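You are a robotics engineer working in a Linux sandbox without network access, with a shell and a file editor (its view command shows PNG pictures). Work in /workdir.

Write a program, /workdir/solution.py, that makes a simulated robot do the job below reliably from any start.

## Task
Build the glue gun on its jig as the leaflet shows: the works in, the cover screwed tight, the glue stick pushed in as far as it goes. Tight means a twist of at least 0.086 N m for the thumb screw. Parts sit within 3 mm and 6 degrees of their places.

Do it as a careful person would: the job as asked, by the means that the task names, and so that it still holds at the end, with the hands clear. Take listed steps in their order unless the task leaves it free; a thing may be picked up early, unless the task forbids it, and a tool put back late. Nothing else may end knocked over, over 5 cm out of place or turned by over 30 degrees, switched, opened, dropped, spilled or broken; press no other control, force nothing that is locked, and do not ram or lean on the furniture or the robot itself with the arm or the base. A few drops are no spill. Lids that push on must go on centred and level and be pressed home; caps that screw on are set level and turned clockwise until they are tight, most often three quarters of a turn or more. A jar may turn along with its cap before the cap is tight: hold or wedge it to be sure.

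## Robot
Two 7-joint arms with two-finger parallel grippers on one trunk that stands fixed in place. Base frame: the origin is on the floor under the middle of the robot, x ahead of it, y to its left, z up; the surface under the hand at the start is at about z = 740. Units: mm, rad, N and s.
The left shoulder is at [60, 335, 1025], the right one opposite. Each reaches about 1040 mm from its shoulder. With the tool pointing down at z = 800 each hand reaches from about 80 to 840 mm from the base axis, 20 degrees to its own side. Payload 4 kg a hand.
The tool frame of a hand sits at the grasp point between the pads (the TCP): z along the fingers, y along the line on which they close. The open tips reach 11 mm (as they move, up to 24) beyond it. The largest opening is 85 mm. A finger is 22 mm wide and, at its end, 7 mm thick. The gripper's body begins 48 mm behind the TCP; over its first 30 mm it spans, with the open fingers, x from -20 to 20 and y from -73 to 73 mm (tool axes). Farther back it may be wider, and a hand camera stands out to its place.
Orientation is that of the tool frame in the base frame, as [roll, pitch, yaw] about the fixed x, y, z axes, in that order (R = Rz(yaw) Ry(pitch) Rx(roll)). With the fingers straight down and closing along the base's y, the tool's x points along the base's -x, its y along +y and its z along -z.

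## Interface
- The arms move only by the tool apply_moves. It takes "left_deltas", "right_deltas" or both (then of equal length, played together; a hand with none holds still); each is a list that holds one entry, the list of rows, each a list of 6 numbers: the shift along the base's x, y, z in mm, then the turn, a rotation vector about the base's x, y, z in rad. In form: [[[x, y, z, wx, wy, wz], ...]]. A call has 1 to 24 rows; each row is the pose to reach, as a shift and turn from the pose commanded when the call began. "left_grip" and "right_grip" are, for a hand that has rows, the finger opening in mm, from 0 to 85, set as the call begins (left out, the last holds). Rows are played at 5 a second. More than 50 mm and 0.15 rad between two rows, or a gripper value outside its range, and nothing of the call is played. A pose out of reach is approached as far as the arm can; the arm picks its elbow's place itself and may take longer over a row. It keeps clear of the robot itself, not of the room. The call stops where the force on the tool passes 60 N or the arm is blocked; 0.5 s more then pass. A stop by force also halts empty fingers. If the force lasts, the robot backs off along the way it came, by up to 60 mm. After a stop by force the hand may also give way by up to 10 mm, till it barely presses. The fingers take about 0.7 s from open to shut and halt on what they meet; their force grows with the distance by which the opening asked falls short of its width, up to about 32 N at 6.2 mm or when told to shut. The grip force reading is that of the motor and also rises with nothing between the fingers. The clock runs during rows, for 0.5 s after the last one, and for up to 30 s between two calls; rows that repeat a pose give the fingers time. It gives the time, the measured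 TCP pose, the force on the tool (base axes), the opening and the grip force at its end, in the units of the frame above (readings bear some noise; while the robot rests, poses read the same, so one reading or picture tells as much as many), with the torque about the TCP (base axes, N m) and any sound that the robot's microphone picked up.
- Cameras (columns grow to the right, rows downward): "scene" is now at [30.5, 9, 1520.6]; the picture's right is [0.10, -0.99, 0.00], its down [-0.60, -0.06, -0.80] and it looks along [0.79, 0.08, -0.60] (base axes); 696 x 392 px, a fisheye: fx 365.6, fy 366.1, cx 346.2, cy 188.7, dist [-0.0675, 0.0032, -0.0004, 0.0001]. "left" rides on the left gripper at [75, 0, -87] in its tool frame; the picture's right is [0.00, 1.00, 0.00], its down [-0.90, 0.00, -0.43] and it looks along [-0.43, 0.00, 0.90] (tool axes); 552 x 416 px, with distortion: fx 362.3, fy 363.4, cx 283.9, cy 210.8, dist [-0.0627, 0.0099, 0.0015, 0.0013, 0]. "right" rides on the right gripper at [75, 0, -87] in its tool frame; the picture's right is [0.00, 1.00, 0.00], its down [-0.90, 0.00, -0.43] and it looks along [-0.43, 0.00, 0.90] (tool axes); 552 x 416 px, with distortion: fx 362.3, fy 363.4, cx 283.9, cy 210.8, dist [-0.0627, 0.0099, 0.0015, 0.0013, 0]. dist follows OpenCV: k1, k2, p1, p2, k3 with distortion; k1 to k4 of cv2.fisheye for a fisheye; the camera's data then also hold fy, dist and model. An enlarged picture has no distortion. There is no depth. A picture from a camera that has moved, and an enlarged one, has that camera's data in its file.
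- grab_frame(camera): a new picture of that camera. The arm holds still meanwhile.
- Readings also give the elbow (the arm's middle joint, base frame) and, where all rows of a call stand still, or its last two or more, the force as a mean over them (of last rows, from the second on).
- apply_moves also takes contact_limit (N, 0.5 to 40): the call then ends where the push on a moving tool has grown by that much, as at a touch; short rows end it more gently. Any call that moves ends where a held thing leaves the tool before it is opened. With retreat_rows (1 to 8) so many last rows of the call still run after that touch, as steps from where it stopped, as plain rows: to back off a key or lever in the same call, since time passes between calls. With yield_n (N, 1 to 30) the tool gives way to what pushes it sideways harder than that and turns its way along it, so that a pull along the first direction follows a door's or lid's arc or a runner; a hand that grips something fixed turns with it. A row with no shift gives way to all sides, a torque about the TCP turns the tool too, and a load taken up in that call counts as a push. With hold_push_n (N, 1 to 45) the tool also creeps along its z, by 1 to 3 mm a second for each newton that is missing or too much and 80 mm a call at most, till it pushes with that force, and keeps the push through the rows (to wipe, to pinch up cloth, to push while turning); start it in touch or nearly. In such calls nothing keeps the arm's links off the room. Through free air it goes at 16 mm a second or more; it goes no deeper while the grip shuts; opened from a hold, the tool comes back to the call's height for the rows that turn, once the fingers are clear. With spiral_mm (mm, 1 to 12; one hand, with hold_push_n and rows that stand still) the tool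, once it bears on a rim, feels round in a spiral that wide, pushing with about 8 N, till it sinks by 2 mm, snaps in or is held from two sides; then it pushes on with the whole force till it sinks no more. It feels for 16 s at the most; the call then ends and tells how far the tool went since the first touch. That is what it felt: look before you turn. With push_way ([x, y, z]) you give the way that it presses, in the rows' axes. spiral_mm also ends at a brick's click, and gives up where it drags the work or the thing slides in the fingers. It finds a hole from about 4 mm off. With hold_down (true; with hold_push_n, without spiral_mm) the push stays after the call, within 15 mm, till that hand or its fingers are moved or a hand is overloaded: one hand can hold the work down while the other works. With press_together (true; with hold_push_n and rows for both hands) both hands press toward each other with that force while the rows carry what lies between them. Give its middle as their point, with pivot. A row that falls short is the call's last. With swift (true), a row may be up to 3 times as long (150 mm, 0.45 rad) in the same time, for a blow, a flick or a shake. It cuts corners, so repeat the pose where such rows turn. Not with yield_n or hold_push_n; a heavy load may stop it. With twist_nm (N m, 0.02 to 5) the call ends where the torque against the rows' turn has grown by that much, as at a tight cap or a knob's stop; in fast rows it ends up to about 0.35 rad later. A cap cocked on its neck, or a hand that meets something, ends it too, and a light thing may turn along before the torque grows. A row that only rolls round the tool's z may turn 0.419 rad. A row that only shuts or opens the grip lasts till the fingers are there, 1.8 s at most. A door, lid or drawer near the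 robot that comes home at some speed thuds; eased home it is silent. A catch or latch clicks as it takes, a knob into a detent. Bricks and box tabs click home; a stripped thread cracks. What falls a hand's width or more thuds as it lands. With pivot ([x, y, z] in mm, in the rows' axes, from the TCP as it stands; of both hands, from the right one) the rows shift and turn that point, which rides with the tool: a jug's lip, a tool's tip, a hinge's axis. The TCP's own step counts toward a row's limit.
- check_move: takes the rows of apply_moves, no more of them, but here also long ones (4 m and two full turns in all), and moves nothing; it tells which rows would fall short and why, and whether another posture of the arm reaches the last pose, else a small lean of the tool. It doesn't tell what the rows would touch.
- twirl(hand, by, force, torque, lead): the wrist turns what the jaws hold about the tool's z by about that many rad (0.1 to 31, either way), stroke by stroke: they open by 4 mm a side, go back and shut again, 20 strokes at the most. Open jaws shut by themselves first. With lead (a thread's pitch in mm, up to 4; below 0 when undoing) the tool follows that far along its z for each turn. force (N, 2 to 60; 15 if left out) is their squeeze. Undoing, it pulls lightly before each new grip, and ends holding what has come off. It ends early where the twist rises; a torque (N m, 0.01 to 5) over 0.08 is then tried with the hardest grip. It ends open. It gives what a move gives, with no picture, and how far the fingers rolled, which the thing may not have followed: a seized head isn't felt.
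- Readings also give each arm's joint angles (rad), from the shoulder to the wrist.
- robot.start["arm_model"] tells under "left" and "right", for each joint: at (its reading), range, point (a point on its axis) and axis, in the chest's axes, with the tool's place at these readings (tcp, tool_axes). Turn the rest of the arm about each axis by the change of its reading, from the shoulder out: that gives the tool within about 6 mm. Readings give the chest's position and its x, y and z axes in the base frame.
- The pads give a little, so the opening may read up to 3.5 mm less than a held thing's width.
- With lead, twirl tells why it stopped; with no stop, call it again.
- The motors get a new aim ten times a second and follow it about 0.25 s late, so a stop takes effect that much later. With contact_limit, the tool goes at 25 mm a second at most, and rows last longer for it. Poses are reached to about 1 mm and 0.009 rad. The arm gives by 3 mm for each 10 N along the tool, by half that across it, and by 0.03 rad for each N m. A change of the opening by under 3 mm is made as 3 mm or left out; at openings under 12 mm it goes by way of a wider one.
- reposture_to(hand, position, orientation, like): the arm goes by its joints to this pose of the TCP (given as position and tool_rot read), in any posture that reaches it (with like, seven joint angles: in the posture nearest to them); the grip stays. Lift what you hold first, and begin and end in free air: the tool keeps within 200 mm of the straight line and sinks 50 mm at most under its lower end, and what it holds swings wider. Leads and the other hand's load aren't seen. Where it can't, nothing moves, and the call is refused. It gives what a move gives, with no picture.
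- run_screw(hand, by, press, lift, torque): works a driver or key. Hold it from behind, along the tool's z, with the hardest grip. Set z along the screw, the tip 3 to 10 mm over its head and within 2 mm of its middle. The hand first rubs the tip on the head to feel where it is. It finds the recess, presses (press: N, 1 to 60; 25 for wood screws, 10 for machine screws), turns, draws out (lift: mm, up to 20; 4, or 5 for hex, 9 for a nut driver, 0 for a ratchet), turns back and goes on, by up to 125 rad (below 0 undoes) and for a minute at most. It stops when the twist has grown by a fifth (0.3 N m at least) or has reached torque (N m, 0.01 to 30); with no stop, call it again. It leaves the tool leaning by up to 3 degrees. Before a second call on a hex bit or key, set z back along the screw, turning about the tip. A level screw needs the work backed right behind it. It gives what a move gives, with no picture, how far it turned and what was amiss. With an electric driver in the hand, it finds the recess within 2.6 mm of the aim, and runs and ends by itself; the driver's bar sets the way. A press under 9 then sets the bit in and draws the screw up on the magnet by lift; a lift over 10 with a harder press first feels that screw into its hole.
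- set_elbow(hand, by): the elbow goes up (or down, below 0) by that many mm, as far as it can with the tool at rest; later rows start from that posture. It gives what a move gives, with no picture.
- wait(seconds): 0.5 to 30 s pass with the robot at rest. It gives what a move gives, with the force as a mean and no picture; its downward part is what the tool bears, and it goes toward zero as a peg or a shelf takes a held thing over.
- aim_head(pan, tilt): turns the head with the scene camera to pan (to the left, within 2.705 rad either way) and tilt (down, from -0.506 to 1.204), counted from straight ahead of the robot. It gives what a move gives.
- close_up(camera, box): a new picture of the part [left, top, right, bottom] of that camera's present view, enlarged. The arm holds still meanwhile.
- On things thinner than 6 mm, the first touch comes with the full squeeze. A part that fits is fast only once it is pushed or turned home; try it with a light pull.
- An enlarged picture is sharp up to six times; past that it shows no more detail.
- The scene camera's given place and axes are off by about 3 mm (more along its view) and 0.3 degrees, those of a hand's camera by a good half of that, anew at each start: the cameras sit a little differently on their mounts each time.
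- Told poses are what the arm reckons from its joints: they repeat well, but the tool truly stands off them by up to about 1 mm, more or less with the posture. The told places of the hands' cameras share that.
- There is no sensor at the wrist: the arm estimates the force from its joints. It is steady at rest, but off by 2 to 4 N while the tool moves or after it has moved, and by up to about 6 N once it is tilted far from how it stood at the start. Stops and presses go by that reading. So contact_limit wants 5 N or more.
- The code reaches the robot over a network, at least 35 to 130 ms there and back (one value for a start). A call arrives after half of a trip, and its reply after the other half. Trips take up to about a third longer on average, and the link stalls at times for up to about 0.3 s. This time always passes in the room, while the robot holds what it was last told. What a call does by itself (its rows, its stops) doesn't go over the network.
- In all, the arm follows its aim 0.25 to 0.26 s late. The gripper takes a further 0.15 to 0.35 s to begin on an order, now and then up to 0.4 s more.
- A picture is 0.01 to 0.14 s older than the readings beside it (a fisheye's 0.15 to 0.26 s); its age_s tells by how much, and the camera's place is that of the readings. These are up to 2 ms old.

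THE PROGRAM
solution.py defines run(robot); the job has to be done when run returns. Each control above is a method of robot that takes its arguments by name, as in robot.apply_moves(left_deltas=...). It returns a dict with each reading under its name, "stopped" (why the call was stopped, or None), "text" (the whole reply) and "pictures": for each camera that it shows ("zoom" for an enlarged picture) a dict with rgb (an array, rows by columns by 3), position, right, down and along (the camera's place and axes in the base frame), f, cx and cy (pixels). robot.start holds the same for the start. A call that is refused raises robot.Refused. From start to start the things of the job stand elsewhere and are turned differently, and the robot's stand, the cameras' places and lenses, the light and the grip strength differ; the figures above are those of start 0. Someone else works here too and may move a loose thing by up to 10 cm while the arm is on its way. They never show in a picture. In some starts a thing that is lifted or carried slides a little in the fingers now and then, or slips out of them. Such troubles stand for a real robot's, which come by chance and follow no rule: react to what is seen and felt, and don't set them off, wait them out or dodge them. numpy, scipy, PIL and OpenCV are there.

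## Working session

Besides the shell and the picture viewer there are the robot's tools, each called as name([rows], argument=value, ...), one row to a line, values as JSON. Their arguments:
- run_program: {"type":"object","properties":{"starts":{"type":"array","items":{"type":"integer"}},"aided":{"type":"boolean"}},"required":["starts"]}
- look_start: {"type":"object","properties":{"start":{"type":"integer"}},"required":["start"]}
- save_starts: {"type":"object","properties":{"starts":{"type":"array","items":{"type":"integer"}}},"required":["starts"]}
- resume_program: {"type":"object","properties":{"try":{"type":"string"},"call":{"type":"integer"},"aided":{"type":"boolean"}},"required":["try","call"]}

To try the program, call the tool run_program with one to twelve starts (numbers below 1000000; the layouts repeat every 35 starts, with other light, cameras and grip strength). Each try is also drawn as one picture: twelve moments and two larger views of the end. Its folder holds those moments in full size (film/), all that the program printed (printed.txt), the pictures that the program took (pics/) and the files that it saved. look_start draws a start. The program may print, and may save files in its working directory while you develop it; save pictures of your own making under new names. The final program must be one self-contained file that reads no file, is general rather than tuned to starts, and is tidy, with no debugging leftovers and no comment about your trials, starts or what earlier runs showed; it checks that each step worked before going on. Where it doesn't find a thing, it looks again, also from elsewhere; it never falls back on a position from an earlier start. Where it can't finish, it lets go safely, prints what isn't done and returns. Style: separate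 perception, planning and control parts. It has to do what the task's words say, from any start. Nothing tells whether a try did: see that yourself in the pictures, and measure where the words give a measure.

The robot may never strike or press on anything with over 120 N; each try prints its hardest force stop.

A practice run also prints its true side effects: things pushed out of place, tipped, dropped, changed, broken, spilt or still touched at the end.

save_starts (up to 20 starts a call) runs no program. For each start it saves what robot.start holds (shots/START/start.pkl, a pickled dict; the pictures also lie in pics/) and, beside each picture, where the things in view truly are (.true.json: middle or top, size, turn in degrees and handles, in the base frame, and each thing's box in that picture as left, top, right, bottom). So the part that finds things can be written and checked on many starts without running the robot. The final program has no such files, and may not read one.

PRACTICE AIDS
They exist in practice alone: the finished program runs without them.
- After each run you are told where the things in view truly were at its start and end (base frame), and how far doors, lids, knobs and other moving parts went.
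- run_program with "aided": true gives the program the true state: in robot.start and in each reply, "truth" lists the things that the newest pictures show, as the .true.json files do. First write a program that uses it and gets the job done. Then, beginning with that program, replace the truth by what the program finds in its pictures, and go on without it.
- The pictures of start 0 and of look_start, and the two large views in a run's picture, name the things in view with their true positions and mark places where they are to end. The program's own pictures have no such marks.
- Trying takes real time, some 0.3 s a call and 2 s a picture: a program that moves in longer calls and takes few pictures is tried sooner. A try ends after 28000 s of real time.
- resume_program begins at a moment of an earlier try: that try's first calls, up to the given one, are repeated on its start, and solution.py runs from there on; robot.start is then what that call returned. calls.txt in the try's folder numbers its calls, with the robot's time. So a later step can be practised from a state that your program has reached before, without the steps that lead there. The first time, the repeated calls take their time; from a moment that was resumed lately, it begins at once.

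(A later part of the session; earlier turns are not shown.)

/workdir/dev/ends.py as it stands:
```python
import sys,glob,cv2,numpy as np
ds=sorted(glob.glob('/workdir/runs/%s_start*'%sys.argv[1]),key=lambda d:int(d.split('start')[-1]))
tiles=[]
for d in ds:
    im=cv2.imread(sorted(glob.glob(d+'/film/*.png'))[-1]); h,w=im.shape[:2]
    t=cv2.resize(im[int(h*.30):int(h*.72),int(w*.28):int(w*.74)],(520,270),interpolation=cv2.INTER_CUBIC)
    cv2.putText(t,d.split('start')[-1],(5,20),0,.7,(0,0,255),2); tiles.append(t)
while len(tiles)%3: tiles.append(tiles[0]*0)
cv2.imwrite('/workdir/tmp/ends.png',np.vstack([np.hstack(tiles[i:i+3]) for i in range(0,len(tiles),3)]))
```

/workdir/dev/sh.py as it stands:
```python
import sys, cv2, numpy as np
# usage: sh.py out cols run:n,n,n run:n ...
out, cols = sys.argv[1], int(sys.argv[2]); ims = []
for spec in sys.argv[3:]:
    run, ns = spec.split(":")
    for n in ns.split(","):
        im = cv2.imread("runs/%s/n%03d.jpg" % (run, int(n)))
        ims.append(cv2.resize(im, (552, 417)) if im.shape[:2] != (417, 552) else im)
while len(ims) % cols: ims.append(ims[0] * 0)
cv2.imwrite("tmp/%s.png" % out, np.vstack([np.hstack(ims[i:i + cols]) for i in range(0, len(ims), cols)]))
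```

run_program(starts=[79,80,85,70,71,72,78,81,84,86,87,88])

```text
start 79: the program ran to its end; ended at 1664 s after 814 calls; force stops 0; side effects: none; picture: runs/054_start79/film.png
truly, at the start (base frame, mm): heater middle [715.0, 143.0, 758.0], turned 106.0 degrees; red stick sleeve middle [765.0, 230.0, 749.0], turned 78.0 degrees; white feed carriage middle [701.0, 82.0, 758.0], turned 65.0 degrees; black stick guide middle [629.0, 174.0, 758.0], turned -78.0 degrees; glue gun trigger middle [561.0, 87.0, 756.0], turned 10.0 degrees; power switch middle [696.0, 239.0, 762.0], turned 128.0 degrees; pilot light module middle [700.0, 210.0, 761.0], turned -90.0 degrees; battery cell middle [485.0, 103.0, 749.0], turned -54.0 degrees; charging module middle [533.0, 258.0, 745.0], turned -4.0 degrees; glue gun cover middle [616.0, -328.0, 755.0], turned -90.0 degrees; long glue stick middle [749.0, -325.0, 763.0], turned -90.0 degrees; thumb screw middle [561.0, -209.0, 748.0], turned 67.0 degrees; thumb screw middle [696.0, -214.0, 748.0], turned -152.0 degrees; thumb screw middle [483.0, -375.0, 748.0], turned 28.0 degrees; left gun parts board middle [628.0, 160.0, 748.0], turned -90.0 degrees; right gun parts board middle [638.0, -325.0, 752.0], turned -90.0 degrees
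truly, at the end (base frame, mm): heater middle [690.0, 1.0, 767.0], turned -89.0 degrees; red stick sleeve middle [690.0, -49.0, 767.0], turned -89.0 degrees; white feed carriage middle [690.0, -80.0, 767.0], turned 91.0 degrees; black stick guide middle [690.0, -130.0, 767.0], turned -90.0 degrees; glue gun trigger middle [637.0, -77.0, 765.0], turned -92.0 degrees; power switch middle [666.0, -123.0, 771.0], turned 92.0 degrees; pilot light module middle [669.0, -100.0, 770.0], turned 180.0 degrees; battery cell middle [617.0, -127.0, 766.0], turned -79.0 degrees; charging module middle [570.0, -136.0, 766.0], turned -79.0 degrees; glue gun cover middle [624.0, -76.0, 774.0], turned -89.0 degrees; thumb screw middle [668.0, -50.0, 779.0], turned 172.0 degrees; thumb screw middle [704.0, -104.0, 779.0], turned 110.0 degrees; denim shorts middle [597.0, 514.0, 773.0], its own corners (two of the hem, then the upper outer ends) [[587.0, 468.0, 741.0], [717.0, 477.0, 741.0], [715.0, 582.0, 746.0], [567.0, 607.0, 742.0]], the middle of its top edge [673.0, 534.0, 741.0], 18% lying open; right gun parts board middle [638.0, -325.0, 752.0], turned -90.0 degrees; left gun parts board middle [628.0, 160.0, 748.0], turned -90.0 degrees
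t 1664 calls 814 real 2534 cpu 299 MB 365

start 80: the program ran to its end; ended at 1650 s after 770 calls; force stops 0; side effects: none; picture: runs/054_start80/film.png
truly, at the start (base frame, mm): heater middle [754.0, 194.0, 758.0], turned -144.0 degrees; red stick sleeve middle [768.0, 360.0, 749.0], turned 166.0 degrees; white feed carriage middle [767.0, 279.0, 758.0], turned 172.0 degrees; black stick guide middle [646.0, 192.0, 758.0], turned 20.0 degrees; glue gun trigger middle [594.0, 191.0, 756.0], turned -4.0 degrees; power switch middle [627.0, 393.0, 754.0], turned 116.0 degrees; pilot light module middle [702.0, 315.0, 761.0], turned -159.0 degrees; battery cell middle [623.0, 261.0, 757.0], turned -90.0 degrees; charging module middle [625.0, 309.0, 757.0], turned 167.0 degrees; glue gun cover middle [666.0, -229.0, 755.0], turned -90.0 degrees; long glue stick middle [799.0, -225.0, 763.0], turned -90.0 degrees; thumb screw middle [702.0, -118.0, 748.0], turned -24.0 degrees; thumb screw middle [593.0, -195.0, 761.0], turned -90.0 degrees; thumb screw middle [503.0, -237.0, 748.0], turned 62.0 degrees; left gun parts board middle [678.0, 260.0, 748.0], turned -90.0 degrees; glue gun jig middle [678.0, 30.0, 750.0], turned -90.0 degrees
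truly, at the end (base frame, mm): heater middle [740.0, 101.0, 767.0], turned -89.0 degrees; red stick sleeve middle [740.0, 51.0, 767.0], turned -89.0 degrees; white feed carriage middle [740.0, 20.0, 767.0], turned 91.0 degrees; black stick guide middle [740.0, -30.0, 767.0], turned 90.0 degrees; glue gun trigger middle [687.0, 21.0, 765.0], turned -89.0 degrees; power switch middle [717.0, -24.0, 771.0], turned -89.0 degrees; pilot light module middle [720.0, -1.0, 770.0], turned -89.0 degrees; battery cell middle [667.0, -28.0, 766.0], turned 101.0 degrees; charging module middle [619.0, -36.0, 766.0], turned -79.0 degrees; glue gun cover middle [673.0, 23.0, 774.0], turned -90.0 degrees; long glue stick middle [740.0, -9.0, 767.0], turned -90.0 degrees; thumb screw middle [754.0, -4.0, 779.0], turned 104.0 degrees; thumb screw middle [718.0, 49.0, 779.0], turned 113.0 degrees; denim shorts middle [647.0, 614.0, 773.0], its own corners (two of the hem, then the upper outer ends) [[637.0, 568.0, 741.0], [767.0, 577.0, 741.0], [765.0, 682.0, 746.0], [617.0, 707.0, 742.0]], the middle of its top edge [723.0, 634.0, 741.0], 18% lying open
t 1649 calls 770 real 2539 cpu 248 MB 362

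start 85: the program ran to its end; ended at 1750 s after 853 calls; force stops 0; side effects: none; picture: runs/054_start85/film.png
truly, at the start (base frame, mm): heater middle [733.0, 188.0, 758.0], turned -138.0 degrees; red stick sleeve middle [629.0, 208.0, 758.0], turned -22.0 degrees; white feed carriage middle [721.0, 60.0, 748.0], turned 56.0 degrees; black stick guide middle [650.0, 105.0, 758.0], turned -90.0 degrees; glue gun trigger middle [515.0, 127.0, 754.0], turned -58.0 degrees; power switch middle [523.0, 228.0, 762.0], turned 101.0 degrees; pilot light module middle [574.0, 213.0, 761.0], turned -120.0 degrees; battery cell middle [466.0, 58.0, 749.0], turned -121.0 degrees; charging module middle [675.0, 256.0, 750.0], turned 101.0 degrees; glue gun cover middle [616.0, -329.0, 755.0], turned -90.0 degrees; long glue stick middle [749.0, -325.0, 763.0], turned -90.0 degrees; thumb screw middle [585.0, -214.0, 751.0], turned -95.0 degrees; thumb screw middle [704.0, -202.0, 751.0], turned 49.0 degrees; thumb screw middle [472.0, -342.0, 748.0], turned 83.0 degrees; right gun parts board middle [638.0, -325.0, 752.0], turned -90.0 degrees; glue gun housing middle [623.0, -78.0, 765.0], turned -90.0 degrees
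truly, at the end (base frame, mm): heater middle [690.0, 0.0, 767.0], turned -89.0 degrees; red stick sleeve middle [690.0, -49.0, 767.0], turned -90.0 degrees; white feed carriage middle [690.0, -81.0, 767.0], turned 90.0 degrees; black stick guide middle [690.0, -130.0, 767.0], turned -90.0 degrees; glue gun trigger middle [637.0, -79.0, 765.0], turned -89.0 degrees; power switch middle [666.0, -124.0, 771.0], turned -90.0 degrees; pilot light module middle [669.0, -101.0, 770.0], turned -179.0 degrees; battery cell middle [617.0, -127.0, 766.0], turned 101.0 degrees; charging module middle [569.0, -136.0, 766.0], turned -79.0 degrees; glue gun cover middle [623.0, -77.0, 774.0], turned -90.0 degrees; long glue stick middle [690.0, -109.0, 767.0], turned -91.0 degrees; thumb screw middle [668.0, -51.0, 779.0], turned -69.0 degrees; thumb screw middle [549.0, -140.0, 779.0], turned -103.0 degrees; thumb screw middle [704.0, -105.0, 779.0], turned 89.0 degrees; denim shorts middle [597.0, 514.0, 773.0], its own corners (two of the hem, then the upper outer ends) [[587.0, 468.0, 741.0], [717.0, 477.0, 741.0], [715.0, 582.0, 746.0], [567.0, 607.0, 742.0]], the middle of its top edge [673.0, 534.0, 741.0], 18% lying open; right gun parts board middle [638.0, -325.0, 752.0], turned -90.0 degrees
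t 1750 calls 853 real 2649 cpu 294 MB 370

start 70: the program ran to its end; ended at 1664 s after 804 calls; force stops 0; side effects: none; picture: runs/054_start70/film.png
truly, at the start (base frame, mm): heater middle [777.0, 152.0, 758.0], turned 60.0 degrees; red stick sleeve middle [744.0, 289.0, 758.0], turned 174.0 degrees; white feed carriage middle [750.0, 231.0, 758.0], turned 49.0 degrees; black stick guide middle [696.0, 171.0, 758.0], turned 14.0 degrees; glue gun trigger middle [534.0, 192.0, 748.0], turned -168.0 degrees; power switch middle [616.0, 318.0, 746.0], turned -149.0 degrees; pilot light module middle [779.0, 288.0, 761.0], turned 73.0 degrees; battery cell middle [515.0, 66.0, 749.0], turned 125.0 degrees; charging module middle [573.0, 304.0, 745.0], turned 164.0 degrees; glue gun cover middle [666.0, -279.0, 755.0], turned -90.0 degrees; long glue stick middle [799.0, -275.0, 763.0], turned -90.0 degrees; thumb screw middle [588.0, -172.0, 749.0], turned 166.0 degrees; thumb screw middle [593.0, -245.0, 761.0], turned -90.0 degrees; thumb screw middle [547.0, -279.0, 748.0], turned -144.0 degrees; right gun parts board middle [688.0, -275.0, 752.0], turned -90.0 degrees; glue gun housing middle [673.0, -28.0, 765.0], turned -90.0 degrees
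truly, at the end (base frame, mm): heater middle [739.0, 51.0, 767.0], turned -89.0 degrees; red stick sleeve middle [740.0, 1.0, 767.0], turned 90.0 degrees; white feed carriage middle [741.0, -30.0, 767.0], turned 91.0 degrees; black stick guide middle [741.0, -80.0, 767.0], turned 91.0 degrees; glue gun trigger middle [688.0, -29.0, 765.0], turned -88.0 degrees; power switch middle [716.0, -73.0, 771.0], turned -90.0 degrees; pilot light module middle [719.0, -50.0, 770.0], turned 91.0 degrees; battery cell middle [667.0, -77.0, 766.0], turned 101.0 degrees; charging module middle [619.0, -86.0, 766.0], turned -79.0 degrees; glue gun cover middle [673.0, -27.0, 774.0], turned -89.0 degrees; long glue stick middle [740.0, -59.0, 767.0], turned 91.0 degrees; thumb screw middle [599.0, -90.0, 779.0], turned 73.0 degrees; thumb screw middle [754.0, -54.0, 779.0], turned -76.0 degrees; thumb screw middle [718.0, -1.0, 779.0], turned 107.0 degrees; denim shorts middle [647.0, 564.0, 773.0], its own corners (two of the hem, then the upper outer ends) [[637.0, 518.0, 741.0], [767.0, 527.0, 741.0], [765.0, 632.0, 746.0], [617.0, 657.0, 742.0]], the middle of its top edge [723.0, 584.0, 741.0], 18% lying open; right gun parts board middle [687.0, -275.0, 752.0], turned -90.0 degrees
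t 1663 calls 804 real 2742 cpu 282 MB 410

start 71: the program ran to its end; ended at 1531 s after 748 calls; force stops 0; side effects: none; picture: runs/054_start71/film.png
truly, at the start (base frame, mm): heater middle [703.0, 132.0, 758.0], turned -90.0 degrees; red stick sleeve middle [619.0, 225.0, 758.0], turned -90.0 degrees; white feed carriage middle [650.0, 155.0, 758.0], turned -90.0 degrees; black stick guide middle [590.0, 59.0, 749.0], turned -15.0 degrees; glue gun trigger middle [476.0, 159.0, 748.0], turned -162.0 degrees; power switch middle [577.0, 207.0, 762.0], turned 122.0 degrees; pilot light module middle [723.0, 200.0, 761.0], turned -95.0 degrees; battery cell middle [526.0, 63.0, 749.0], turned -90.0 degrees; charging module middle [548.0, 210.0, 757.0], turned -90.0 degrees; glue gun cover middle [616.0, -329.0, 755.0], turned -90.0 degrees; long glue stick middle [749.0, -325.0, 763.0], turned -90.0 degrees; thumb screw middle [644.0, -197.0, 748.0], turned 22.0 degrees; thumb screw middle [543.0, -295.0, 761.0], turned -90.0 degrees; thumb screw middle [472.0, -325.0, 748.0], turned 25.0 degrees; right gun parts board middle [638.0, -325.0, 752.0], turned -90.0 degrees; glue gun housing middle [623.0, -78.0, 765.0], turned -90.0 degrees
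truly, at the end (base frame, mm): heater middle [689.0, 0.0, 767.0], turned -90.0 degrees; red stick sleeve middle [690.0, -49.0, 767.0], turned 90.0 degrees; white feed carriage middle [690.0, -81.0, 767.0], turned -90.0 degrees; black stick guide middle [690.0, -131.0, 767.0], turned -90.0 degrees; glue gun trigger middle [637.0, -79.0, 765.0], turned -89.0 degrees; power switch middle [666.0, -124.0, 771.0], turned -90.0 degrees; pilot light module middle [669.0, -100.0, 770.0], turned -180.0 degrees; battery cell middle [617.0, -128.0, 766.0], turned -79.0 degrees; charging module middle [569.0, -136.0, 766.0], turned 101.0 degrees; glue gun cover middle [623.0, -76.0, 774.0], turned -90.0 degrees; long glue stick middle [690.0, -110.0, 767.0], turned -91.0 degrees; thumb screw middle [704.0, -105.0, 779.0], turned -67.0 degrees; thumb screw middle [668.0, -51.0, 779.0], turned 82.0 degrees; denim shorts middle [597.0, 514.0, 773.0], its own corners (two of the hem, then the upper outer ends) [[587.0, 468.0, 741.0], [717.0, 477.0, 741.0], [715.0, 582.0, 746.0], [567.0, 607.0, 742.0]], the middle of its top edge [673.0, 534.0, 741.0], 18% lying open; right gun parts board middle [638.0, -325.0, 752.0], turned -90.0 degrees; left gun parts board middle [628.0, 160.0, 748.0], turned -90.0 degrees
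t 1530 calls 748 real 2443 cpu 267 MB 364

start 72: the program ran to its end; ended at 1669 s after 820 calls; force stops 0; side effects: none; picture: runs/054_start72/film.png
truly, at the start (base frame, mm): heater middle [689.0, 196.0, 758.0], turned -85.0 degrees; red stick sleeve middle [747.0, 296.0, 750.0], turned 99.0 degrees; white feed carriage middle [634.0, 215.0, 758.0], turned -85.0 degrees; black stick guide middle [654.0, 144.0, 758.0], turned 168.0 degrees; glue gun trigger middle [469.0, 25.0, 748.0], turned 106.0 degrees; power switch middle [747.0, 127.0, 754.0], turned 102.0 degrees; pilot light module middle [686.0, 300.0, 761.0], turned -127.0 degrees; battery cell middle [519.0, 187.0, 757.0], turned -96.0 degrees; charging module middle [649.0, 273.0, 757.0], turned -85.0 degrees; glue gun cover middle [616.0, -279.0, 755.0], turned -90.0 degrees; long glue stick middle [749.0, -275.0, 763.0], turned -90.0 degrees; thumb screw middle [543.0, -200.0, 761.0], turned -90.0 degrees; thumb screw middle [709.0, -175.0, 750.0], turned 22.0 degrees; thumb screw middle [500.0, -294.0, 751.0], turned 72.0 degrees; right gun parts board middle [638.0, -275.0, 752.0], turned -90.0 degrees; left gun parts board middle [612.0, 219.0, 748.0], turned -85.0 degrees
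truly, at the end (base frame, mm): heater middle [689.0, 50.0, 767.0], turned -90.0 degrees; red stick sleeve middle [690.0, 0.0, 767.0], turned 91.0 degrees; white feed carriage middle [690.0, -31.0, 767.0], turned 90.0 degrees; black stick guide middle [690.0, -80.0, 767.0], turned 90.0 degrees; glue gun trigger middle [637.0, -28.0, 765.0], turned -90.0 degrees; power switch middle [667.0, -74.0, 771.0], turned 90.0 degrees; pilot light module middle [669.0, -50.0, 770.0], turned -180.0 degrees; battery cell middle [617.0, -77.0, 766.0], turned 101.0 degrees; charging module middle [569.0, -87.0, 766.0], turned 101.0 degrees; glue gun cover middle [623.0, -27.0, 774.0], turned -89.0 degrees; thumb screw middle [704.0, -55.0, 779.0], turned -50.0 degrees; thumb screw middle [668.0, -1.0, 779.0], turned 80.0 degrees; denim shorts middle [597.0, 564.0, 773.0], its own corners (two of the hem, then the upper outer ends) [[587.0, 518.0, 741.0], [717.0, 527.0, 741.0], [715.0, 632.0, 746.0], [567.0, 657.0, 742.0]], the middle of its top edge [673.0, 584.0, 741.0], 18% lying open; left gun parts board middle [612.0, 219.0, 748.0], turned -85.0 degrees; right gun parts board middle [639.0, -275.0, 752.0], turned -90.0 degrees; yellow backdrop cloth middle [632.0, -658.0, 767.0], its own corners [[569.0, -553.0, 741.0], [634.0, -614.0, 741.0], [693.0, -711.0, 769.0], [671.0, -604.0, 757.0]], 18% lying open
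t 1668 calls 820 real 2600 cpu 301 MB 371

start 78: the program ran to its end; ended at 1987 s after 929 calls; force stops 0; side effects: none; picture: runs/054_start78/film.png
truly, at the start (base frame, mm): heater middle [785.0, 241.0, 758.0], turned -132.0 degrees; red stick sleeve middle [640.0, 359.0, 749.0], turned -140.0 degrees; white feed carriage middle [729.0, 223.0, 758.0], turned 32.0 degrees; black stick guide middle [727.0, 164.0, 749.0], turned -18.0 degrees; glue gun trigger middle [563.0, 228.0, 754.0], turned -51.0 degrees; power switch middle [587.0, 307.0, 762.0], turned -180.0 degrees; pilot light module middle [715.0, 298.0, 761.0], turned 64.0 degrees; battery cell middle [536.0, 111.0, 749.0], turned 10.0 degrees; charging module middle [741.0, 354.0, 749.0], turned 0.0 degrees; glue gun cover middle [643.0, -229.0, 755.0], turned -102.0 degrees; long glue stick middle [773.0, -253.0, 763.0], turned -102.0 degrees; thumb screw middle [653.0, -105.0, 748.0], turned 78.0 degrees; thumb screw middle [711.0, -122.0, 748.0], turned 94.0 degrees; thumb screw middle [557.0, -336.0, 748.0], turned -62.0 degrees; right gun parts board middle [665.0, -230.0, 752.0], turned -102.0 degrees; left gun parts board middle [678.0, 260.0, 748.0], turned -90.0 degrees
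truly, at the end (base frame, mm): heater middle [739.0, 101.0, 767.0], turned -89.0 degrees; red stick sleeve middle [740.0, 51.0, 767.0], turned 91.0 degrees; white feed carriage middle [740.0, 20.0, 767.0], turned -89.0 degrees; black stick guide middle [741.0, -30.0, 767.0], turned -90.0 degrees; glue gun trigger middle [687.0, 22.0, 765.0], turned -89.0 degrees; power switch middle [717.0, -24.0, 771.0], turned 91.0 degrees; pilot light module middle [720.0, 0.0, 770.0], turned 1.0 degrees; battery cell middle [667.0, -27.0, 766.0], turned -79.0 degrees; charging module middle [620.0, -36.0, 766.0], turned -79.0 degrees; glue gun cover middle [673.0, 24.0, 774.0], turned -89.0 degrees; thumb screw middle [718.0, 50.0, 779.0], turned 50.0 degrees; thumb screw middle [754.0, -4.0, 779.0], turned -49.0 degrees; denim shorts middle [647.0, 614.0, 773.0], its own corners (two of the hem, then the upper outer ends) [[637.0, 569.0, 741.0], [767.0, 577.0, 741.0], [765.0, 682.0, 746.0], [617.0, 707.0, 742.0]], the middle of its top edge [723.0, 634.0, 741.0], 18% lying open; right gun parts board middle [665.0, -230.0, 752.0], turned -102.0 degrees
t 1986 calls 929 real 3135 cpu 301 MB 366

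start 81: the program ran to its end; ended at 1642 s after 803 calls; force stops 0; side effects: none; picture: runs/054_start81/film.png
truly, at the start (base frame, mm): heater middle [734.0, 235.0, 758.0], turned -116.0 degrees; red stick sleeve middle [730.0, 317.0, 758.0], turned -5.0 degrees; white feed carriage middle [652.0, 283.0, 758.0], turned 9.0 degrees; black stick guide middle [637.0, 191.0, 758.0], turned -135.0 degrees; glue gun trigger middle [469.0, 122.0, 748.0], turned -31.0 degrees; power switch middle [490.0, 294.0, 746.0], turned 91.0 degrees; pilot light module middle [591.0, 358.0, 745.0], turned -26.0 degrees; battery cell middle [573.0, 261.0, 757.0], turned -90.0 degrees; charging module middle [585.0, 310.0, 757.0], turned -152.0 degrees; glue gun cover middle [611.0, -229.0, 755.0], turned -87.0 degrees; long glue stick middle [743.0, -218.0, 763.0], turned -87.0 degrees; thumb screw middle [533.0, -155.0, 761.0], turned -87.0 degrees; thumb screw middle [649.0, -112.0, 748.0], turned -16.0 degrees; thumb screw middle [539.0, -245.0, 761.0], turned -87.0 degrees; right gun parts board middle [633.0, -224.0, 752.0], turned -87.0 degrees; glue gun housing middle [623.0, 23.0, 765.0], turned -90.0 degrees
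truly, at the end (base frame, mm): heater middle [689.0, 101.0, 767.0], turned -89.0 degrees; red stick sleeve middle [689.0, 51.0, 767.0], turned -90.0 degrees; white feed carriage middle [690.0, 20.0, 767.0], turned 91.0 degrees; black stick guide middle [690.0, -30.0, 767.0], turned 90.0 degrees; glue gun trigger middle [637.0, 22.0, 765.0], turned -89.0 degrees; power switch middle [666.0, -24.0, 771.0], turned -89.0 degrees; pilot light module middle [669.0, 0.0, 770.0], turned -89.0 degrees; battery cell middle [617.0, -27.0, 766.0], turned 101.0 degrees; charging module middle [570.0, -36.0, 766.0], turned 101.0 degrees; glue gun cover middle [623.0, 24.0, 774.0], turned -89.0 degrees; long glue stick middle [690.0, -9.0, 767.0], turned -90.0 degrees; thumb screw middle [549.0, -40.0, 779.0], turned 150.0 degrees; thumb screw middle [668.0, 50.0, 779.0], turned 54.0 degrees; thumb screw middle [704.0, -4.0, 779.0], turned 160.0 degrees; denim shorts middle [597.0, 614.0, 773.0], its own corners (two of the hem, then the upper outer ends) [[587.0, 568.0, 741.0], [717.0, 577.0, 741.0], [715.0, 682.0, 746.0], [567.0, 707.0, 742.0]], the middle of its top edge [673.0, 634.0, 741.0], 18% lying open; right gun parts board middle [633.0, -224.0, 752.0], turned -87.0 degrees
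t 1642 calls 803 real 2615 cpu 308 MB 446

start 84: the program ran to its end; ended at 1602 s after 760 calls; force stops 0; side effects: none; picture: runs/054_start84/film.png
truly, at the start (base frame, mm): heater middle [771.0, 230.0, 758.0], turned 114.0 degrees; red stick sleeve middle [697.0, 329.0, 758.0], turned 39.0 degrees; white feed carriage middle [653.0, 196.0, 758.0], turned 70.0 degrees; black stick guide middle [700.0, 205.0, 758.0], turned -90.0 degrees; glue gun trigger middle [520.0, 96.0, 748.0], turned 28.0 degrees; power switch middle [763.0, 318.0, 762.0], turned 154.0 degrees; pilot light module middle [715.0, 295.0, 761.0], turned 48.0 degrees; battery cell middle [540.0, 246.0, 749.0], turned -163.0 degrees; charging module middle [632.0, 338.0, 757.0], turned 116.0 degrees; glue gun cover middle [666.0, -228.0, 755.0], turned -90.0 degrees; long glue stick middle [799.0, -225.0, 763.0], turned -90.0 degrees; thumb screw middle [593.0, -150.0, 761.0], turned -90.0 degrees; thumb screw middle [648.0, -125.0, 750.0], turned 16.0 degrees; thumb screw middle [522.0, -227.0, 748.0], turned -2.0 degrees; right gun parts board middle [688.0, -225.0, 752.0], turned -90.0 degrees; glue gun housing middle [673.0, 23.0, 765.0], turned -90.0 degrees
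truly, at the end (base frame, mm): heater middle [739.0, 101.0, 767.0], turned -89.0 degrees; red stick sleeve middle [740.0, 52.0, 767.0], turned 91.0 degrees; white feed carriage middle [741.0, 20.0, 767.0], turned 90.0 degrees; black stick guide middle [740.0, -30.0, 767.0], turned -89.0 degrees; glue gun trigger middle [687.0, 22.0, 765.0], turned -88.0 degrees; power switch middle [716.0, -23.0, 771.0], turned 91.0 degrees; pilot light module middle [719.0, 0.0, 770.0], turned 90.0 degrees; battery cell middle [667.0, -27.0, 766.0], turned 101.0 degrees; charging module middle [619.0, -36.0, 766.0], turned -79.0 degrees; glue gun cover middle [672.0, 24.0, 774.0], turned -89.0 degrees; thumb screw middle [754.0, -4.0, 779.0], turned -142.0 degrees; thumb screw middle [718.0, 50.0, 779.0], turned 81.0 degrees; denim shorts middle [647.0, 614.0, 773.0], its own corners (two of the hem, then the upper outer ends) [[637.0, 569.0, 741.0], [767.0, 577.0, 741.0], [765.0, 682.0, 746.0], [617.0, 707.0, 742.0]], the middle of its top edge [723.0, 634.0, 741.0], 18% lying open
t 1602 calls 760 real 3197 cpu 232 MB 359

start 86: the program ran to its end; ended at 1738 s after 802 calls; force stops 0; side effects: none; picture: runs/054_start86/film.png
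truly, at the start (base frame, mm): heater middle [753.0, 132.0, 758.0], turned -90.0 degrees; red stick sleeve middle [817.0, 136.0, 749.0], turned 103.0 degrees; white feed carriage middle [717.0, 174.0, 758.0], turned 131.0 degrees; black stick guide middle [715.0, 117.0, 758.0], turned -57.0 degrees; glue gun trigger middle [592.0, 89.0, 756.0], turned 28.0 degrees; power switch middle [721.0, 223.0, 762.0], turned 80.0 degrees; pilot light module middle [747.0, 236.0, 761.0], turned 95.0 degrees; battery cell middle [514.0, 114.0, 749.0], turned -38.0 degrees; charging module middle [584.0, 222.0, 757.0], turned 138.0 degrees; glue gun cover middle [676.0, -329.0, 755.0], turned -91.0 degrees; long glue stick middle [809.0, -327.0, 763.0], turned -91.0 degrees; thumb screw middle [602.0, -210.0, 748.0], turned 106.0 degrees; thumb screw middle [604.0, -295.0, 761.0], turned -91.0 degrees; thumb screw middle [603.0, -340.0, 761.0], turned -91.0 degrees; left gun parts board middle [678.0, 160.0, 748.0], turned -90.0 degrees; glue gun jig middle [678.0, -70.0, 750.0], turned -90.0 degrees
truly, at the end (base frame, mm): heater middle [740.0, 1.0, 767.0], turned -89.0 degrees; red stick sleeve middle [740.0, -49.0, 767.0], turned -89.0 degrees; white feed carriage middle [740.0, -80.0, 767.0], turned 91.0 degrees; black stick guide middle [741.0, -130.0, 767.0], turned -89.0 degrees; glue gun trigger middle [687.0, -77.0, 765.0], turned -92.0 degrees; power switch middle [716.0, -124.0, 771.0], turned 91.0 degrees; pilot light module middle [719.0, -100.0, 770.0], turned -179.0 degrees; battery cell middle [667.0, -127.0, 766.0], turned 101.0 degrees; charging module middle [619.0, -136.0, 766.0], turned 101.0 degrees; glue gun cover middle [673.0, -76.0, 774.0],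 turned -90.0 degrees; thumb screw middle [754.0, -104.0, 779.0], turned -120.0 degrees; thumb screw middle [718.0, -50.0, 779.0], turned 130.0 degrees; denim shorts middle [647.0, 514.0, 773.0], its own corners (two of the hem, then the upper outer ends) [[637.0, 469.0, 741.0], [767.0, 477.0, 741.0], [765.0, 582.0, 746.0], [617.0, 607.0, 742.0]], the middle of its top edge [723.0, 534.0, 741.0], 18% lying open; right gun parts board middle [698.0, -326.0, 752.0], turned -91.0 degrees
t 1738 calls 802 real 2701 cpu 304 MB 348

start 87: the program ran to its end; ended at 1663 s after 844 calls; force stops 0; side effects: none; picture: runs/054_start87/film.png
truly, at the start (base frame, mm): heater middle [739.0, 136.0, 758.0], turned 160.0 degrees; red stick sleeve middle [497.0, 251.0, 749.0], turned -90.0 degrees; white feed carriage middle [642.0, 173.0, 758.0], turned -173.0 degrees; black stick guide middle [664.0, 117.0, 750.0], turned -169.0 degrees; glue gun trigger middle [568.0, 148.0, 756.0], turned 137.0 degrees; power switch middle [756.0, 297.0, 746.0], turned 127.0 degrees; pilot light module middle [606.0, 315.0, 745.0], turned 24.0 degrees; battery cell middle [573.0, 211.0, 757.0], turned -90.0 degrees; charging module middle [671.0, 243.0, 757.0], turned 155.0 degrees; glue gun cover middle [616.0, -279.0, 755.0], turned -90.0 degrees; long glue stick middle [749.0, -275.0, 763.0], turned -90.0 degrees; thumb screw middle [543.0, -200.0, 761.0], turned -90.0 degrees; thumb screw middle [558.0, -160.0, 748.0], turned -165.0 degrees; thumb screw middle [458.0, -385.0, 748.0], turned -153.0 degrees; right gun parts board middle [638.0, -275.0, 752.0], turned -90.0 degrees; left gun parts board middle [628.0, 210.0, 748.0], turned -90.0 degrees
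truly, at the end (base frame, mm): heater middle [690.0, 51.0, 767.0], turned -89.0 degrees; red stick sleeve middle [690.0, 1.0, 767.0], turned 91.0 degrees; white feed carriage middle [690.0, -31.0, 767.0], turned 90.0 degrees; black stick guide middle [690.0, -81.0, 767.0], turned -90.0 degrees; glue gun trigger middle [637.0, -29.0, 765.0], turned -89.0 degrees; power switch middle [666.0, -74.0, 771.0], turned 91.0 degrees; pilot light module middle [669.0, -50.0, 770.0], turned -179.0 degrees; battery cell middle [617.0, -78.0, 766.0], turned 101.0 degrees; charging module middle [569.0, -86.0, 766.0], turned -79.0 degrees; glue gun cover middle [623.0, -27.0, 774.0], turned -89.0 degrees; long glue stick middle [690.0, -59.0, 767.0], turned -91.0 degrees; thumb screw middle [549.0, -90.0, 779.0], turned 65.0 degrees; thumb screw middle [704.0, -54.0, 779.0], turned 112.0 degrees; thumb screw middle [668.0, -1.0, 779.0], turned 111.0 degrees; denim shorts middle [597.0, 564.0, 773.0], its own corners (two of the hem, then the upper outer ends) [[587.0, 518.0, 741.0], [717.0, 527.0, 741.0], [715.0, 632.0, 746.0], [567.0, 657.0, 742.0]], the middle of its top edge [673.0, 584.0, 741.0], 18% lying open; right gun parts board middle [638.0, -275.0, 752.0], turned -90.0 degrees
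t 1662 calls 844 real 2476 cpu 249 MB 381

start 88: the program ran to its end; ended at 1458 s after 738 calls; force stops 0; side effects: none; picture: runs/054_start88/film.png
truly, at the start (base frame, mm): heater middle [707.0, 182.0, 758.0], turned -86.0 degrees; red stick sleeve middle [668.0, 262.0, 758.0], turned 85.0 degrees; white feed carriage middle [631.0, 221.0, 758.0], turned -30.0 degrees; black stick guide middle [656.0, 152.0, 758.0], turned -86.0 degrees; glue gun trigger middle [552.0, 159.0, 756.0], turned 128.0 degrees; power switch middle [769.0, 199.0, 746.0], turned 92.0 degrees; pilot light module middle [610.0, 282.0, 761.0], turned 89.0 degrees; battery cell middle [466.0, 154.0, 749.0], turned -59.0 degrees; charging module middle [523.0, 268.0, 757.0], turned 89.0 degrees; glue gun cover middle [616.0, -278.0, 755.0], turned -90.0 degrees; long glue stick middle [749.0, -275.0, 763.0], turned -90.0 degrees; thumb screw middle [543.0, -200.0, 761.0], turned -90.0 degrees; thumb screw middle [598.0, -149.0, 748.0], turned 29.0 degrees; thumb screw middle [472.0, -318.0, 748.0], turned 109.0 degrees; right gun parts board middle [638.0, -275.0, 752.0], turned -90.0 degrees; left gun parts board middle [630.0, 205.0, 748.0], turned -86.0 degrees
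truly, at the end (base frame, mm): heater middle [689.0, 50.0, 767.0], turned -90.0 degrees; red stick sleeve middle [690.0, 1.0, 767.0], turned 90.0 degrees; white feed carriage middle [690.0, -30.0, 767.0], turned 90.0 degrees; black stick guide middle [690.0, -80.0, 767.0], turned -90.0 degrees; glue gun trigger middle [637.0, -28.0, 765.0], turned -91.0 degrees; power switch middle [666.0, -73.0, 771.0], turned 90.0 degrees; pilot light module middle [669.0, -50.0, 770.0], turned 90.0 degrees; battery cell middle [617.0, -77.0, 766.0], turned -79.0 degrees; charging module middle [568.0, -86.0, 766.0], turned -79.0 degrees; glue gun cover middle [623.0, -26.0, 774.0], turned -90.0 degrees; thumb screw middle [703.0, -55.0, 779.0], turned 93.0 degrees; thumb screw middle [668.0, -1.0, 779.0], turned 107.0 degrees; denim shorts middle [597.0, 564.0, 773.0], its own corners (two of the hem, then the upper outer ends) [[587.0, 518.0, 741.0], [717.0, 527.0, 741.0], [715.0, 632.0, 746.0], [567.0, 657.0, 742.0]], the middle of its top edge [673.0, 584.0, 741.0], 18% lying open; right gun parts board middle [638.0, -275.0, 752.0], turned -90.0 degrees; left gun parts board middle [630.0, 205.0, 748.0], turned -86.0 degrees; yellow backdrop cloth middle [632.0, -657.0, 767.0], its own corners [[569.0, -553.0, 741.0], [634.0, -613.0, 741.0], [693.0, -711.0, 769.0], [672.0, -604.0, 757.0]], 18% lying open
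t 1458 calls 738 real 2315 cpu 215 MB 376
```

```bash
cd /workdir; for d in runs/054_*; do echo "$d $(grep 'error stick' $d/log.txt | tail -1 | cut -c12-) | alike $(grep alike $d/log.txt | awk '{print $4}' | tr '\n' ' ')"; grep -E "NOTFOUND|FAILED|LAY|SHORT|NONE|!|TROUBLE|SCOOP|MISSING" $d/log.txt | cut -c1-150; done; python dev/ends.py 054
```

```text
runs/054_start70  error stick ([ 0.5 -0.  -0.3] [ 0.   0.1 -0. ])  | alike 0.90 0.87 0.96 
 300 c162    ! apply_moves stopped in row 9 (left hand): the held thing left the tool; the commanded pose is now the measured one ()
 300 c162   TRAVEL SHORT left [114.8 251.3  42.4  -0.4  -4.6 113.3] goal [448.9 -48.9 800. ] [576.   19.3  62.1  27.8] roll 66.00
 300 c162  LAY DOWN 0.00
 309 c168   measure switch NOTFOUND (0.35 0.32 True) at [565.3 205.1 754.7] moved [0. 0. 0.] up (0.02 -1.00 0.07) (n27 n28)
runs/054_start71  error stick ([ 0.4 -1.3 -0.9] [-0.  -0.  -1.3])  | alike 0.86 0.94 0.95 
runs/054_start72  error stick ([ 0.5 -0.  -0.1] [ 0.   0.  -1.2])  | alike -0.83 0.99 0.97 0.94 
runs/054_start78  error stick ([ 0.8 -0.   0.1] [-0.  -0.  -0.7])  | alike 0.97 0.90 -0.56 -0.34 0.96 
 502 c236   measure trigger NOTFOUND (0.31 0.00 True) at [560.4 227.3 756.2] moved [0. 0. 0.] up (-0.01 0.05 1.00) (n33 n34)
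runs/054_start79  error stick ([ 0.6 -0.9 -0.5] [ 0.   0.  -1.5])  | alike 0.97 0.95 -0.75 0.70 
 813 c382  PICK FAILED ((0.70 34.04) (0.54 0.30)) width 12.90 0.00
runs/054_start80  error stick ([-0.3 -0.  -0.3] [ 0.   0.1 -0.9])  | alike 0.97 0.96 0.96 
runs/054_start81  error stick ([ 1.2 -0.  -0.3] [ 0.   0.1 -1.2])  | alike 0.99 0.93 0.90 
 323 c175  PICK FAILED ((0.72 32.58) (1.57 0.19)) width 14.00 0.00
 336 c180   measure switch NOTFOUND (0.26 0.10 True) at [490.6 294.1 746. ] moved [0. 0. 0.] up (-0.00 1.00 0.00) (n27 n28)
 500 c268  PICK FAILED ((0.82 107.53) (0.56 0.18)) width 19.60 14.00
 763 c391    ! apply_moves stopped in row 4 (right hand): the held thing left the tool; the commanded pose is now the measured one ()
 767 c393  PICK FAILED ((0.70 336.10) (2.46 0.27)) width 49.70 42.30
 834 c423  PICK FAILED ((0.67 31.27) (0.54 0.06)) width 12.90 0.00
runs/054_start84  error stick ([ 1.   0.  -0.3] [ 0.   0.1 -0.7])  | alike -0.85 0.85 0.84 0.94 
runs/054_start85  error stick ([ 0.1 -1.  -1.1] [ 0.   0.  -1.3])  | alike 0.95 0.96 0.98 
 698 c348    ! apply_moves stopped in row 22 (left hand): the held thing left the tool; the commanded pose is now the measured one ()
 698 c348   TRAVEL SHORT left [ 97.1 145.5  64.2  50.6  52.   82.1] goal [465.3 -34.7 798.4] [ 615.3 -126.7   73.7   24.9] roll -24.92
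 698 c348  LAY DOWN 0.00
runs/054_start86  error stick ([ 0.4 -0.  -0.1] [ 0.  0. -1.])  | alike -0.57 0.97 0.93 0.95 
 335 c169   measure pilot light NOTFOUND (0.61 0.70 True) at [569.3  92.8 753.5] moved [0. 0. 0.] up (1.00 0.00 -0.00) (n23 n24)
runs/054_start87  error stick ([ 0.7 -0.  -0.5] [ 0.   0.1 -1.9])  | alike 0.98 0.99 0.96 
 177 c98    ! apply_moves stopped in row 5 (left hand): the held thing left the tool; the commanded pose is now the measured one ()
 180 c100  PICK FAILED ((0.78 98.41) (0.41 0.19)) width 26.90 19.80
 562 c297  LAY DOWN 12.80
 865 c438   measure screw 1 NOTFOUND (0.13 0.00 True) at [ 460.  -388.2  748. ] moved [0. 0. 0.] up (1.00 -0.00 0.00) (n87 n88)
runs/054_start88  error stick ([ 1.1 -0.1 -0.2] [ 0.   0.  -2.3])  | alike 0.96 0.89 -0.05 0.97 
```

View /workdir/tmp/ends.png

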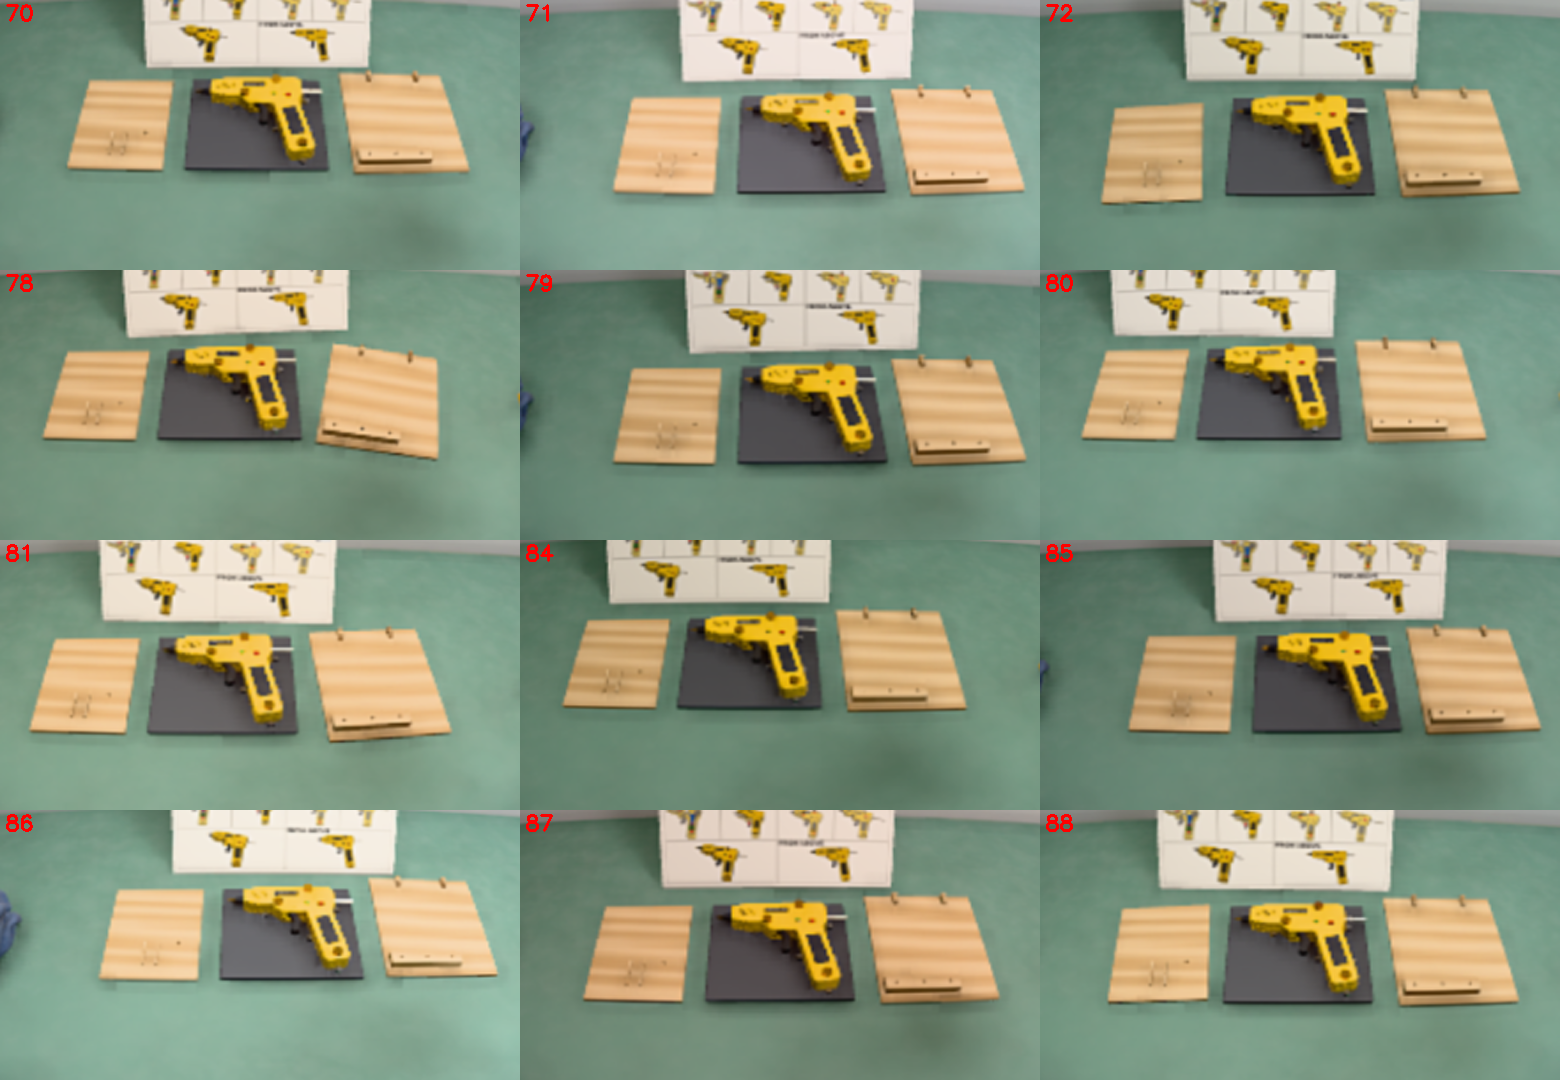

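```bash
cd /workdir && awk '/== the pilot/{f=1} /== the switch/{f=0} f' runs/054_start86/log.txt | cut -c1-260; awk '/== the trigger/{f=1} /== the charg/{f=0} f' runs/054_start87/log.txt | grep -v -E "feel again|peck" | cut -c1-170; python dev/sh.py a 3 054_start86:21,22,23,24,25,26
```

```text
 326 c165 == the pilot light
 335 c169   measure pilot light NOTFOUND (0.61 0.70 True) at [569.3  92.8 753.5] moved [0. 0. 0.] up (1.00 0.00 -0.00) (n23 n24)
 343 c173 find_large cover ([ 678. -329.  756.] [ 678. -329.  756.])
 343 c176 find_large right board ([ 700. -325.  752.] [ 700. -325.  752.] [ 700. -325.  752.])
 343 c179 find_large left board ([680. 160. 748.] [680. 160. 748.] [680. 160. 748.])
 343 c181 find_large leaflet ([923. -70. 872.] [923. -70. 872.])
 343 c202 find_parts ((pilot light [749. 236. 761.] (23 22 19)) (switch [723. 223. 762.] (90 21 18)) (trigger [594.  88. 756.] (124 33 28)) (charging module [587. 222. 757.] (59)) (cell [517. 114. 749.] (142)) (stick [ 807. -324.  768.] (267 51 48)) (screw 1 [
 390 c206   measure pilot light ok (0.64 0.68 False) at [747.6 236.2 761.5] moved [-1.5  0.3  0.1] up (0.00 0.00 1.00) (n25 n26)
 390 c206  plan pilot light (left 11 final 4.63 19 20) 0.7s
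 402 c211  pick ((0.86 51.64) (0.50 0.50)) width 10.90 
 412 c214   held ((0.82 21.36) (0.86 22.95)) [ 0.6 -0.2  0.1 -0.1  1.   0.1] n27
 412 c214   anchor housing (0.79 486.30) [-0.1 -0.5 -0.1] rise -0.28 
 416 c216   lower 0.56 xy [-0.3 -0.5  0.2  0.   0.2] F [-2.1  3.4  2.3]
 430 c224   anchor housing (0.78 1093.27) [0.3 0.5 0.1] rise -0.14 
 430 c224   measure pilot light ok (0.74 0.70 False) at [ 720.  -102.6  770.2] moved [ 0.8  0.3 -0.6] up (0.00 -0.00 1.00) (n28 n29)
 430 c224   error pilot light ([ 0.6  0.2 -0.1] [ 0.  -0.   0.8]) 
 455 c237 == the trigger
 464 c241   measure trigger ok (0.76 0.66 False) at [567.8 147.  755.6] moved [ 0.   1.  -0.6] up (-0.02 0.05 1.00) (n41 n42)
 464 c241  plan trigger (left 12.40 final 2.68 2 0) 1.5s
 477 c246  pick ((0.81 106.43) (0.26 0.43)) width 13.40 
 485 c249   held ((0.65 61.56) (0.68 67.18)) [ 0.1 -0.1  0.2 -0.2  0.   0.3] n43
 485 c249   anchor housing (0.80 368.15) [-0.1 -0.  -0. ] rise 0.06 
 490 c252   lower 16.37 xy [-0.5 -0.5  0.1  0.2 -0.1] F [1.7 3.2 0.1]
 496 c256   lower 17.07 xy [-0.6 -1.   0.1  0.2 -0.1] F [0.2 2.7 0.2]
 501 c260   lower 18.47 xy [ 2.7 -0.5  0.1  0.2 -0.1] F [ 3.2  1.9 -0.4]
 506 c264   lower 16.87 xy [-2.  -0.5  0.1  0.2 -0.1] F [0.3 1.1 1.3]
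 511 c268   lower 18.27 xy [ 1.4  0.8  0.1  0.2 -0.1] F [1.4 2.1 0.4]
 516 c272   lower 17.97 xy [ 1.5 -1.   0.1  0.2 -0.1] F [1.4 1.6 0.7]
 523 c277   lower 11.17 xy [-0.7  1.4 -0.3  0.2 -0.2] F [ 3.7  0.7 -0.2]
 531 c280   lower 10.97 xy [-0.3  2.  -0.   0.1 -0. ] F [-0.3 -0.3  0.9]
 537 c284   lower 11.17 xy [-0.6  2.1 -0.2 -0.3 -0. ] F [ 2.8 -1.2  0.6]
 546 c287   lower 10.77 xy [-1.   1.5 -0.4 -0.1 -0.1] F [ 2.5  0.8 -0.8]
 552 c291   lower 10.87 xy [-0.7  1.2  0.1  0.1 -0.1] F [1.7 2.3 1.3]
 560 c294   lower 10.77 xy [-0.5  1.4 -0.3  0.1 -0.3] F [1.4 1.  0.3]
 562 c297   held ((0.53 41.37) (0.67 64.96)) [ 0.3 -0.4 -1.2 -0.2 -9.7  0.8] n44
 562 c297   anchor housing (0.81 369.57) [-0.4  1.3  0.3] rise 0.21 
 562 c297  LAY DOWN 12.80
 570 c299   lower -4.89 xy [ 1.5  0.5 -0.1  0.2  0. ] F [1.7 1.6 4.3]
 579 c305   measure trigger ok (0.70 0.84 False) at [410.2   0.1 747.7] moved [-1.3 -0.3  1.3] up (-0.02 0.05 1.00) (n45 n46)
 579 c305  plan trigger (left 12.40 final 2.62 2 0) 0.4s
 592 c310  pick ((0.74 77.83) (0.36 0.65)) width 13.10 
 594 c312   held ((0.65 33.48) (0.65 34.73)) [-0.4  0.3  0.  -0.   0.3  0.4] n47
 594 c312   anchor housing (0.80 463.65) [-0.3  0.1  0.1] rise 0.26 
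 598 c314   lower -0.01 xy [ 0.4  0.   0.  -0.   0.1] F [0.7 1.2 2.6]
 608 c321   anchor housing (0.80 849.92) [ 0.2  0.1 -0. ] rise 0.12 
 608 c321   measure trigger ok (0.73 0.67 False) at [637.3 -28.8 764.7] moved [-0.2  0.  -1.2] up (-0.01 0.05 1.00) (n48 n49)
 608 c321   error trigger ([ 0. -0. -0.] [2.9 0.9 0.2]) 
```

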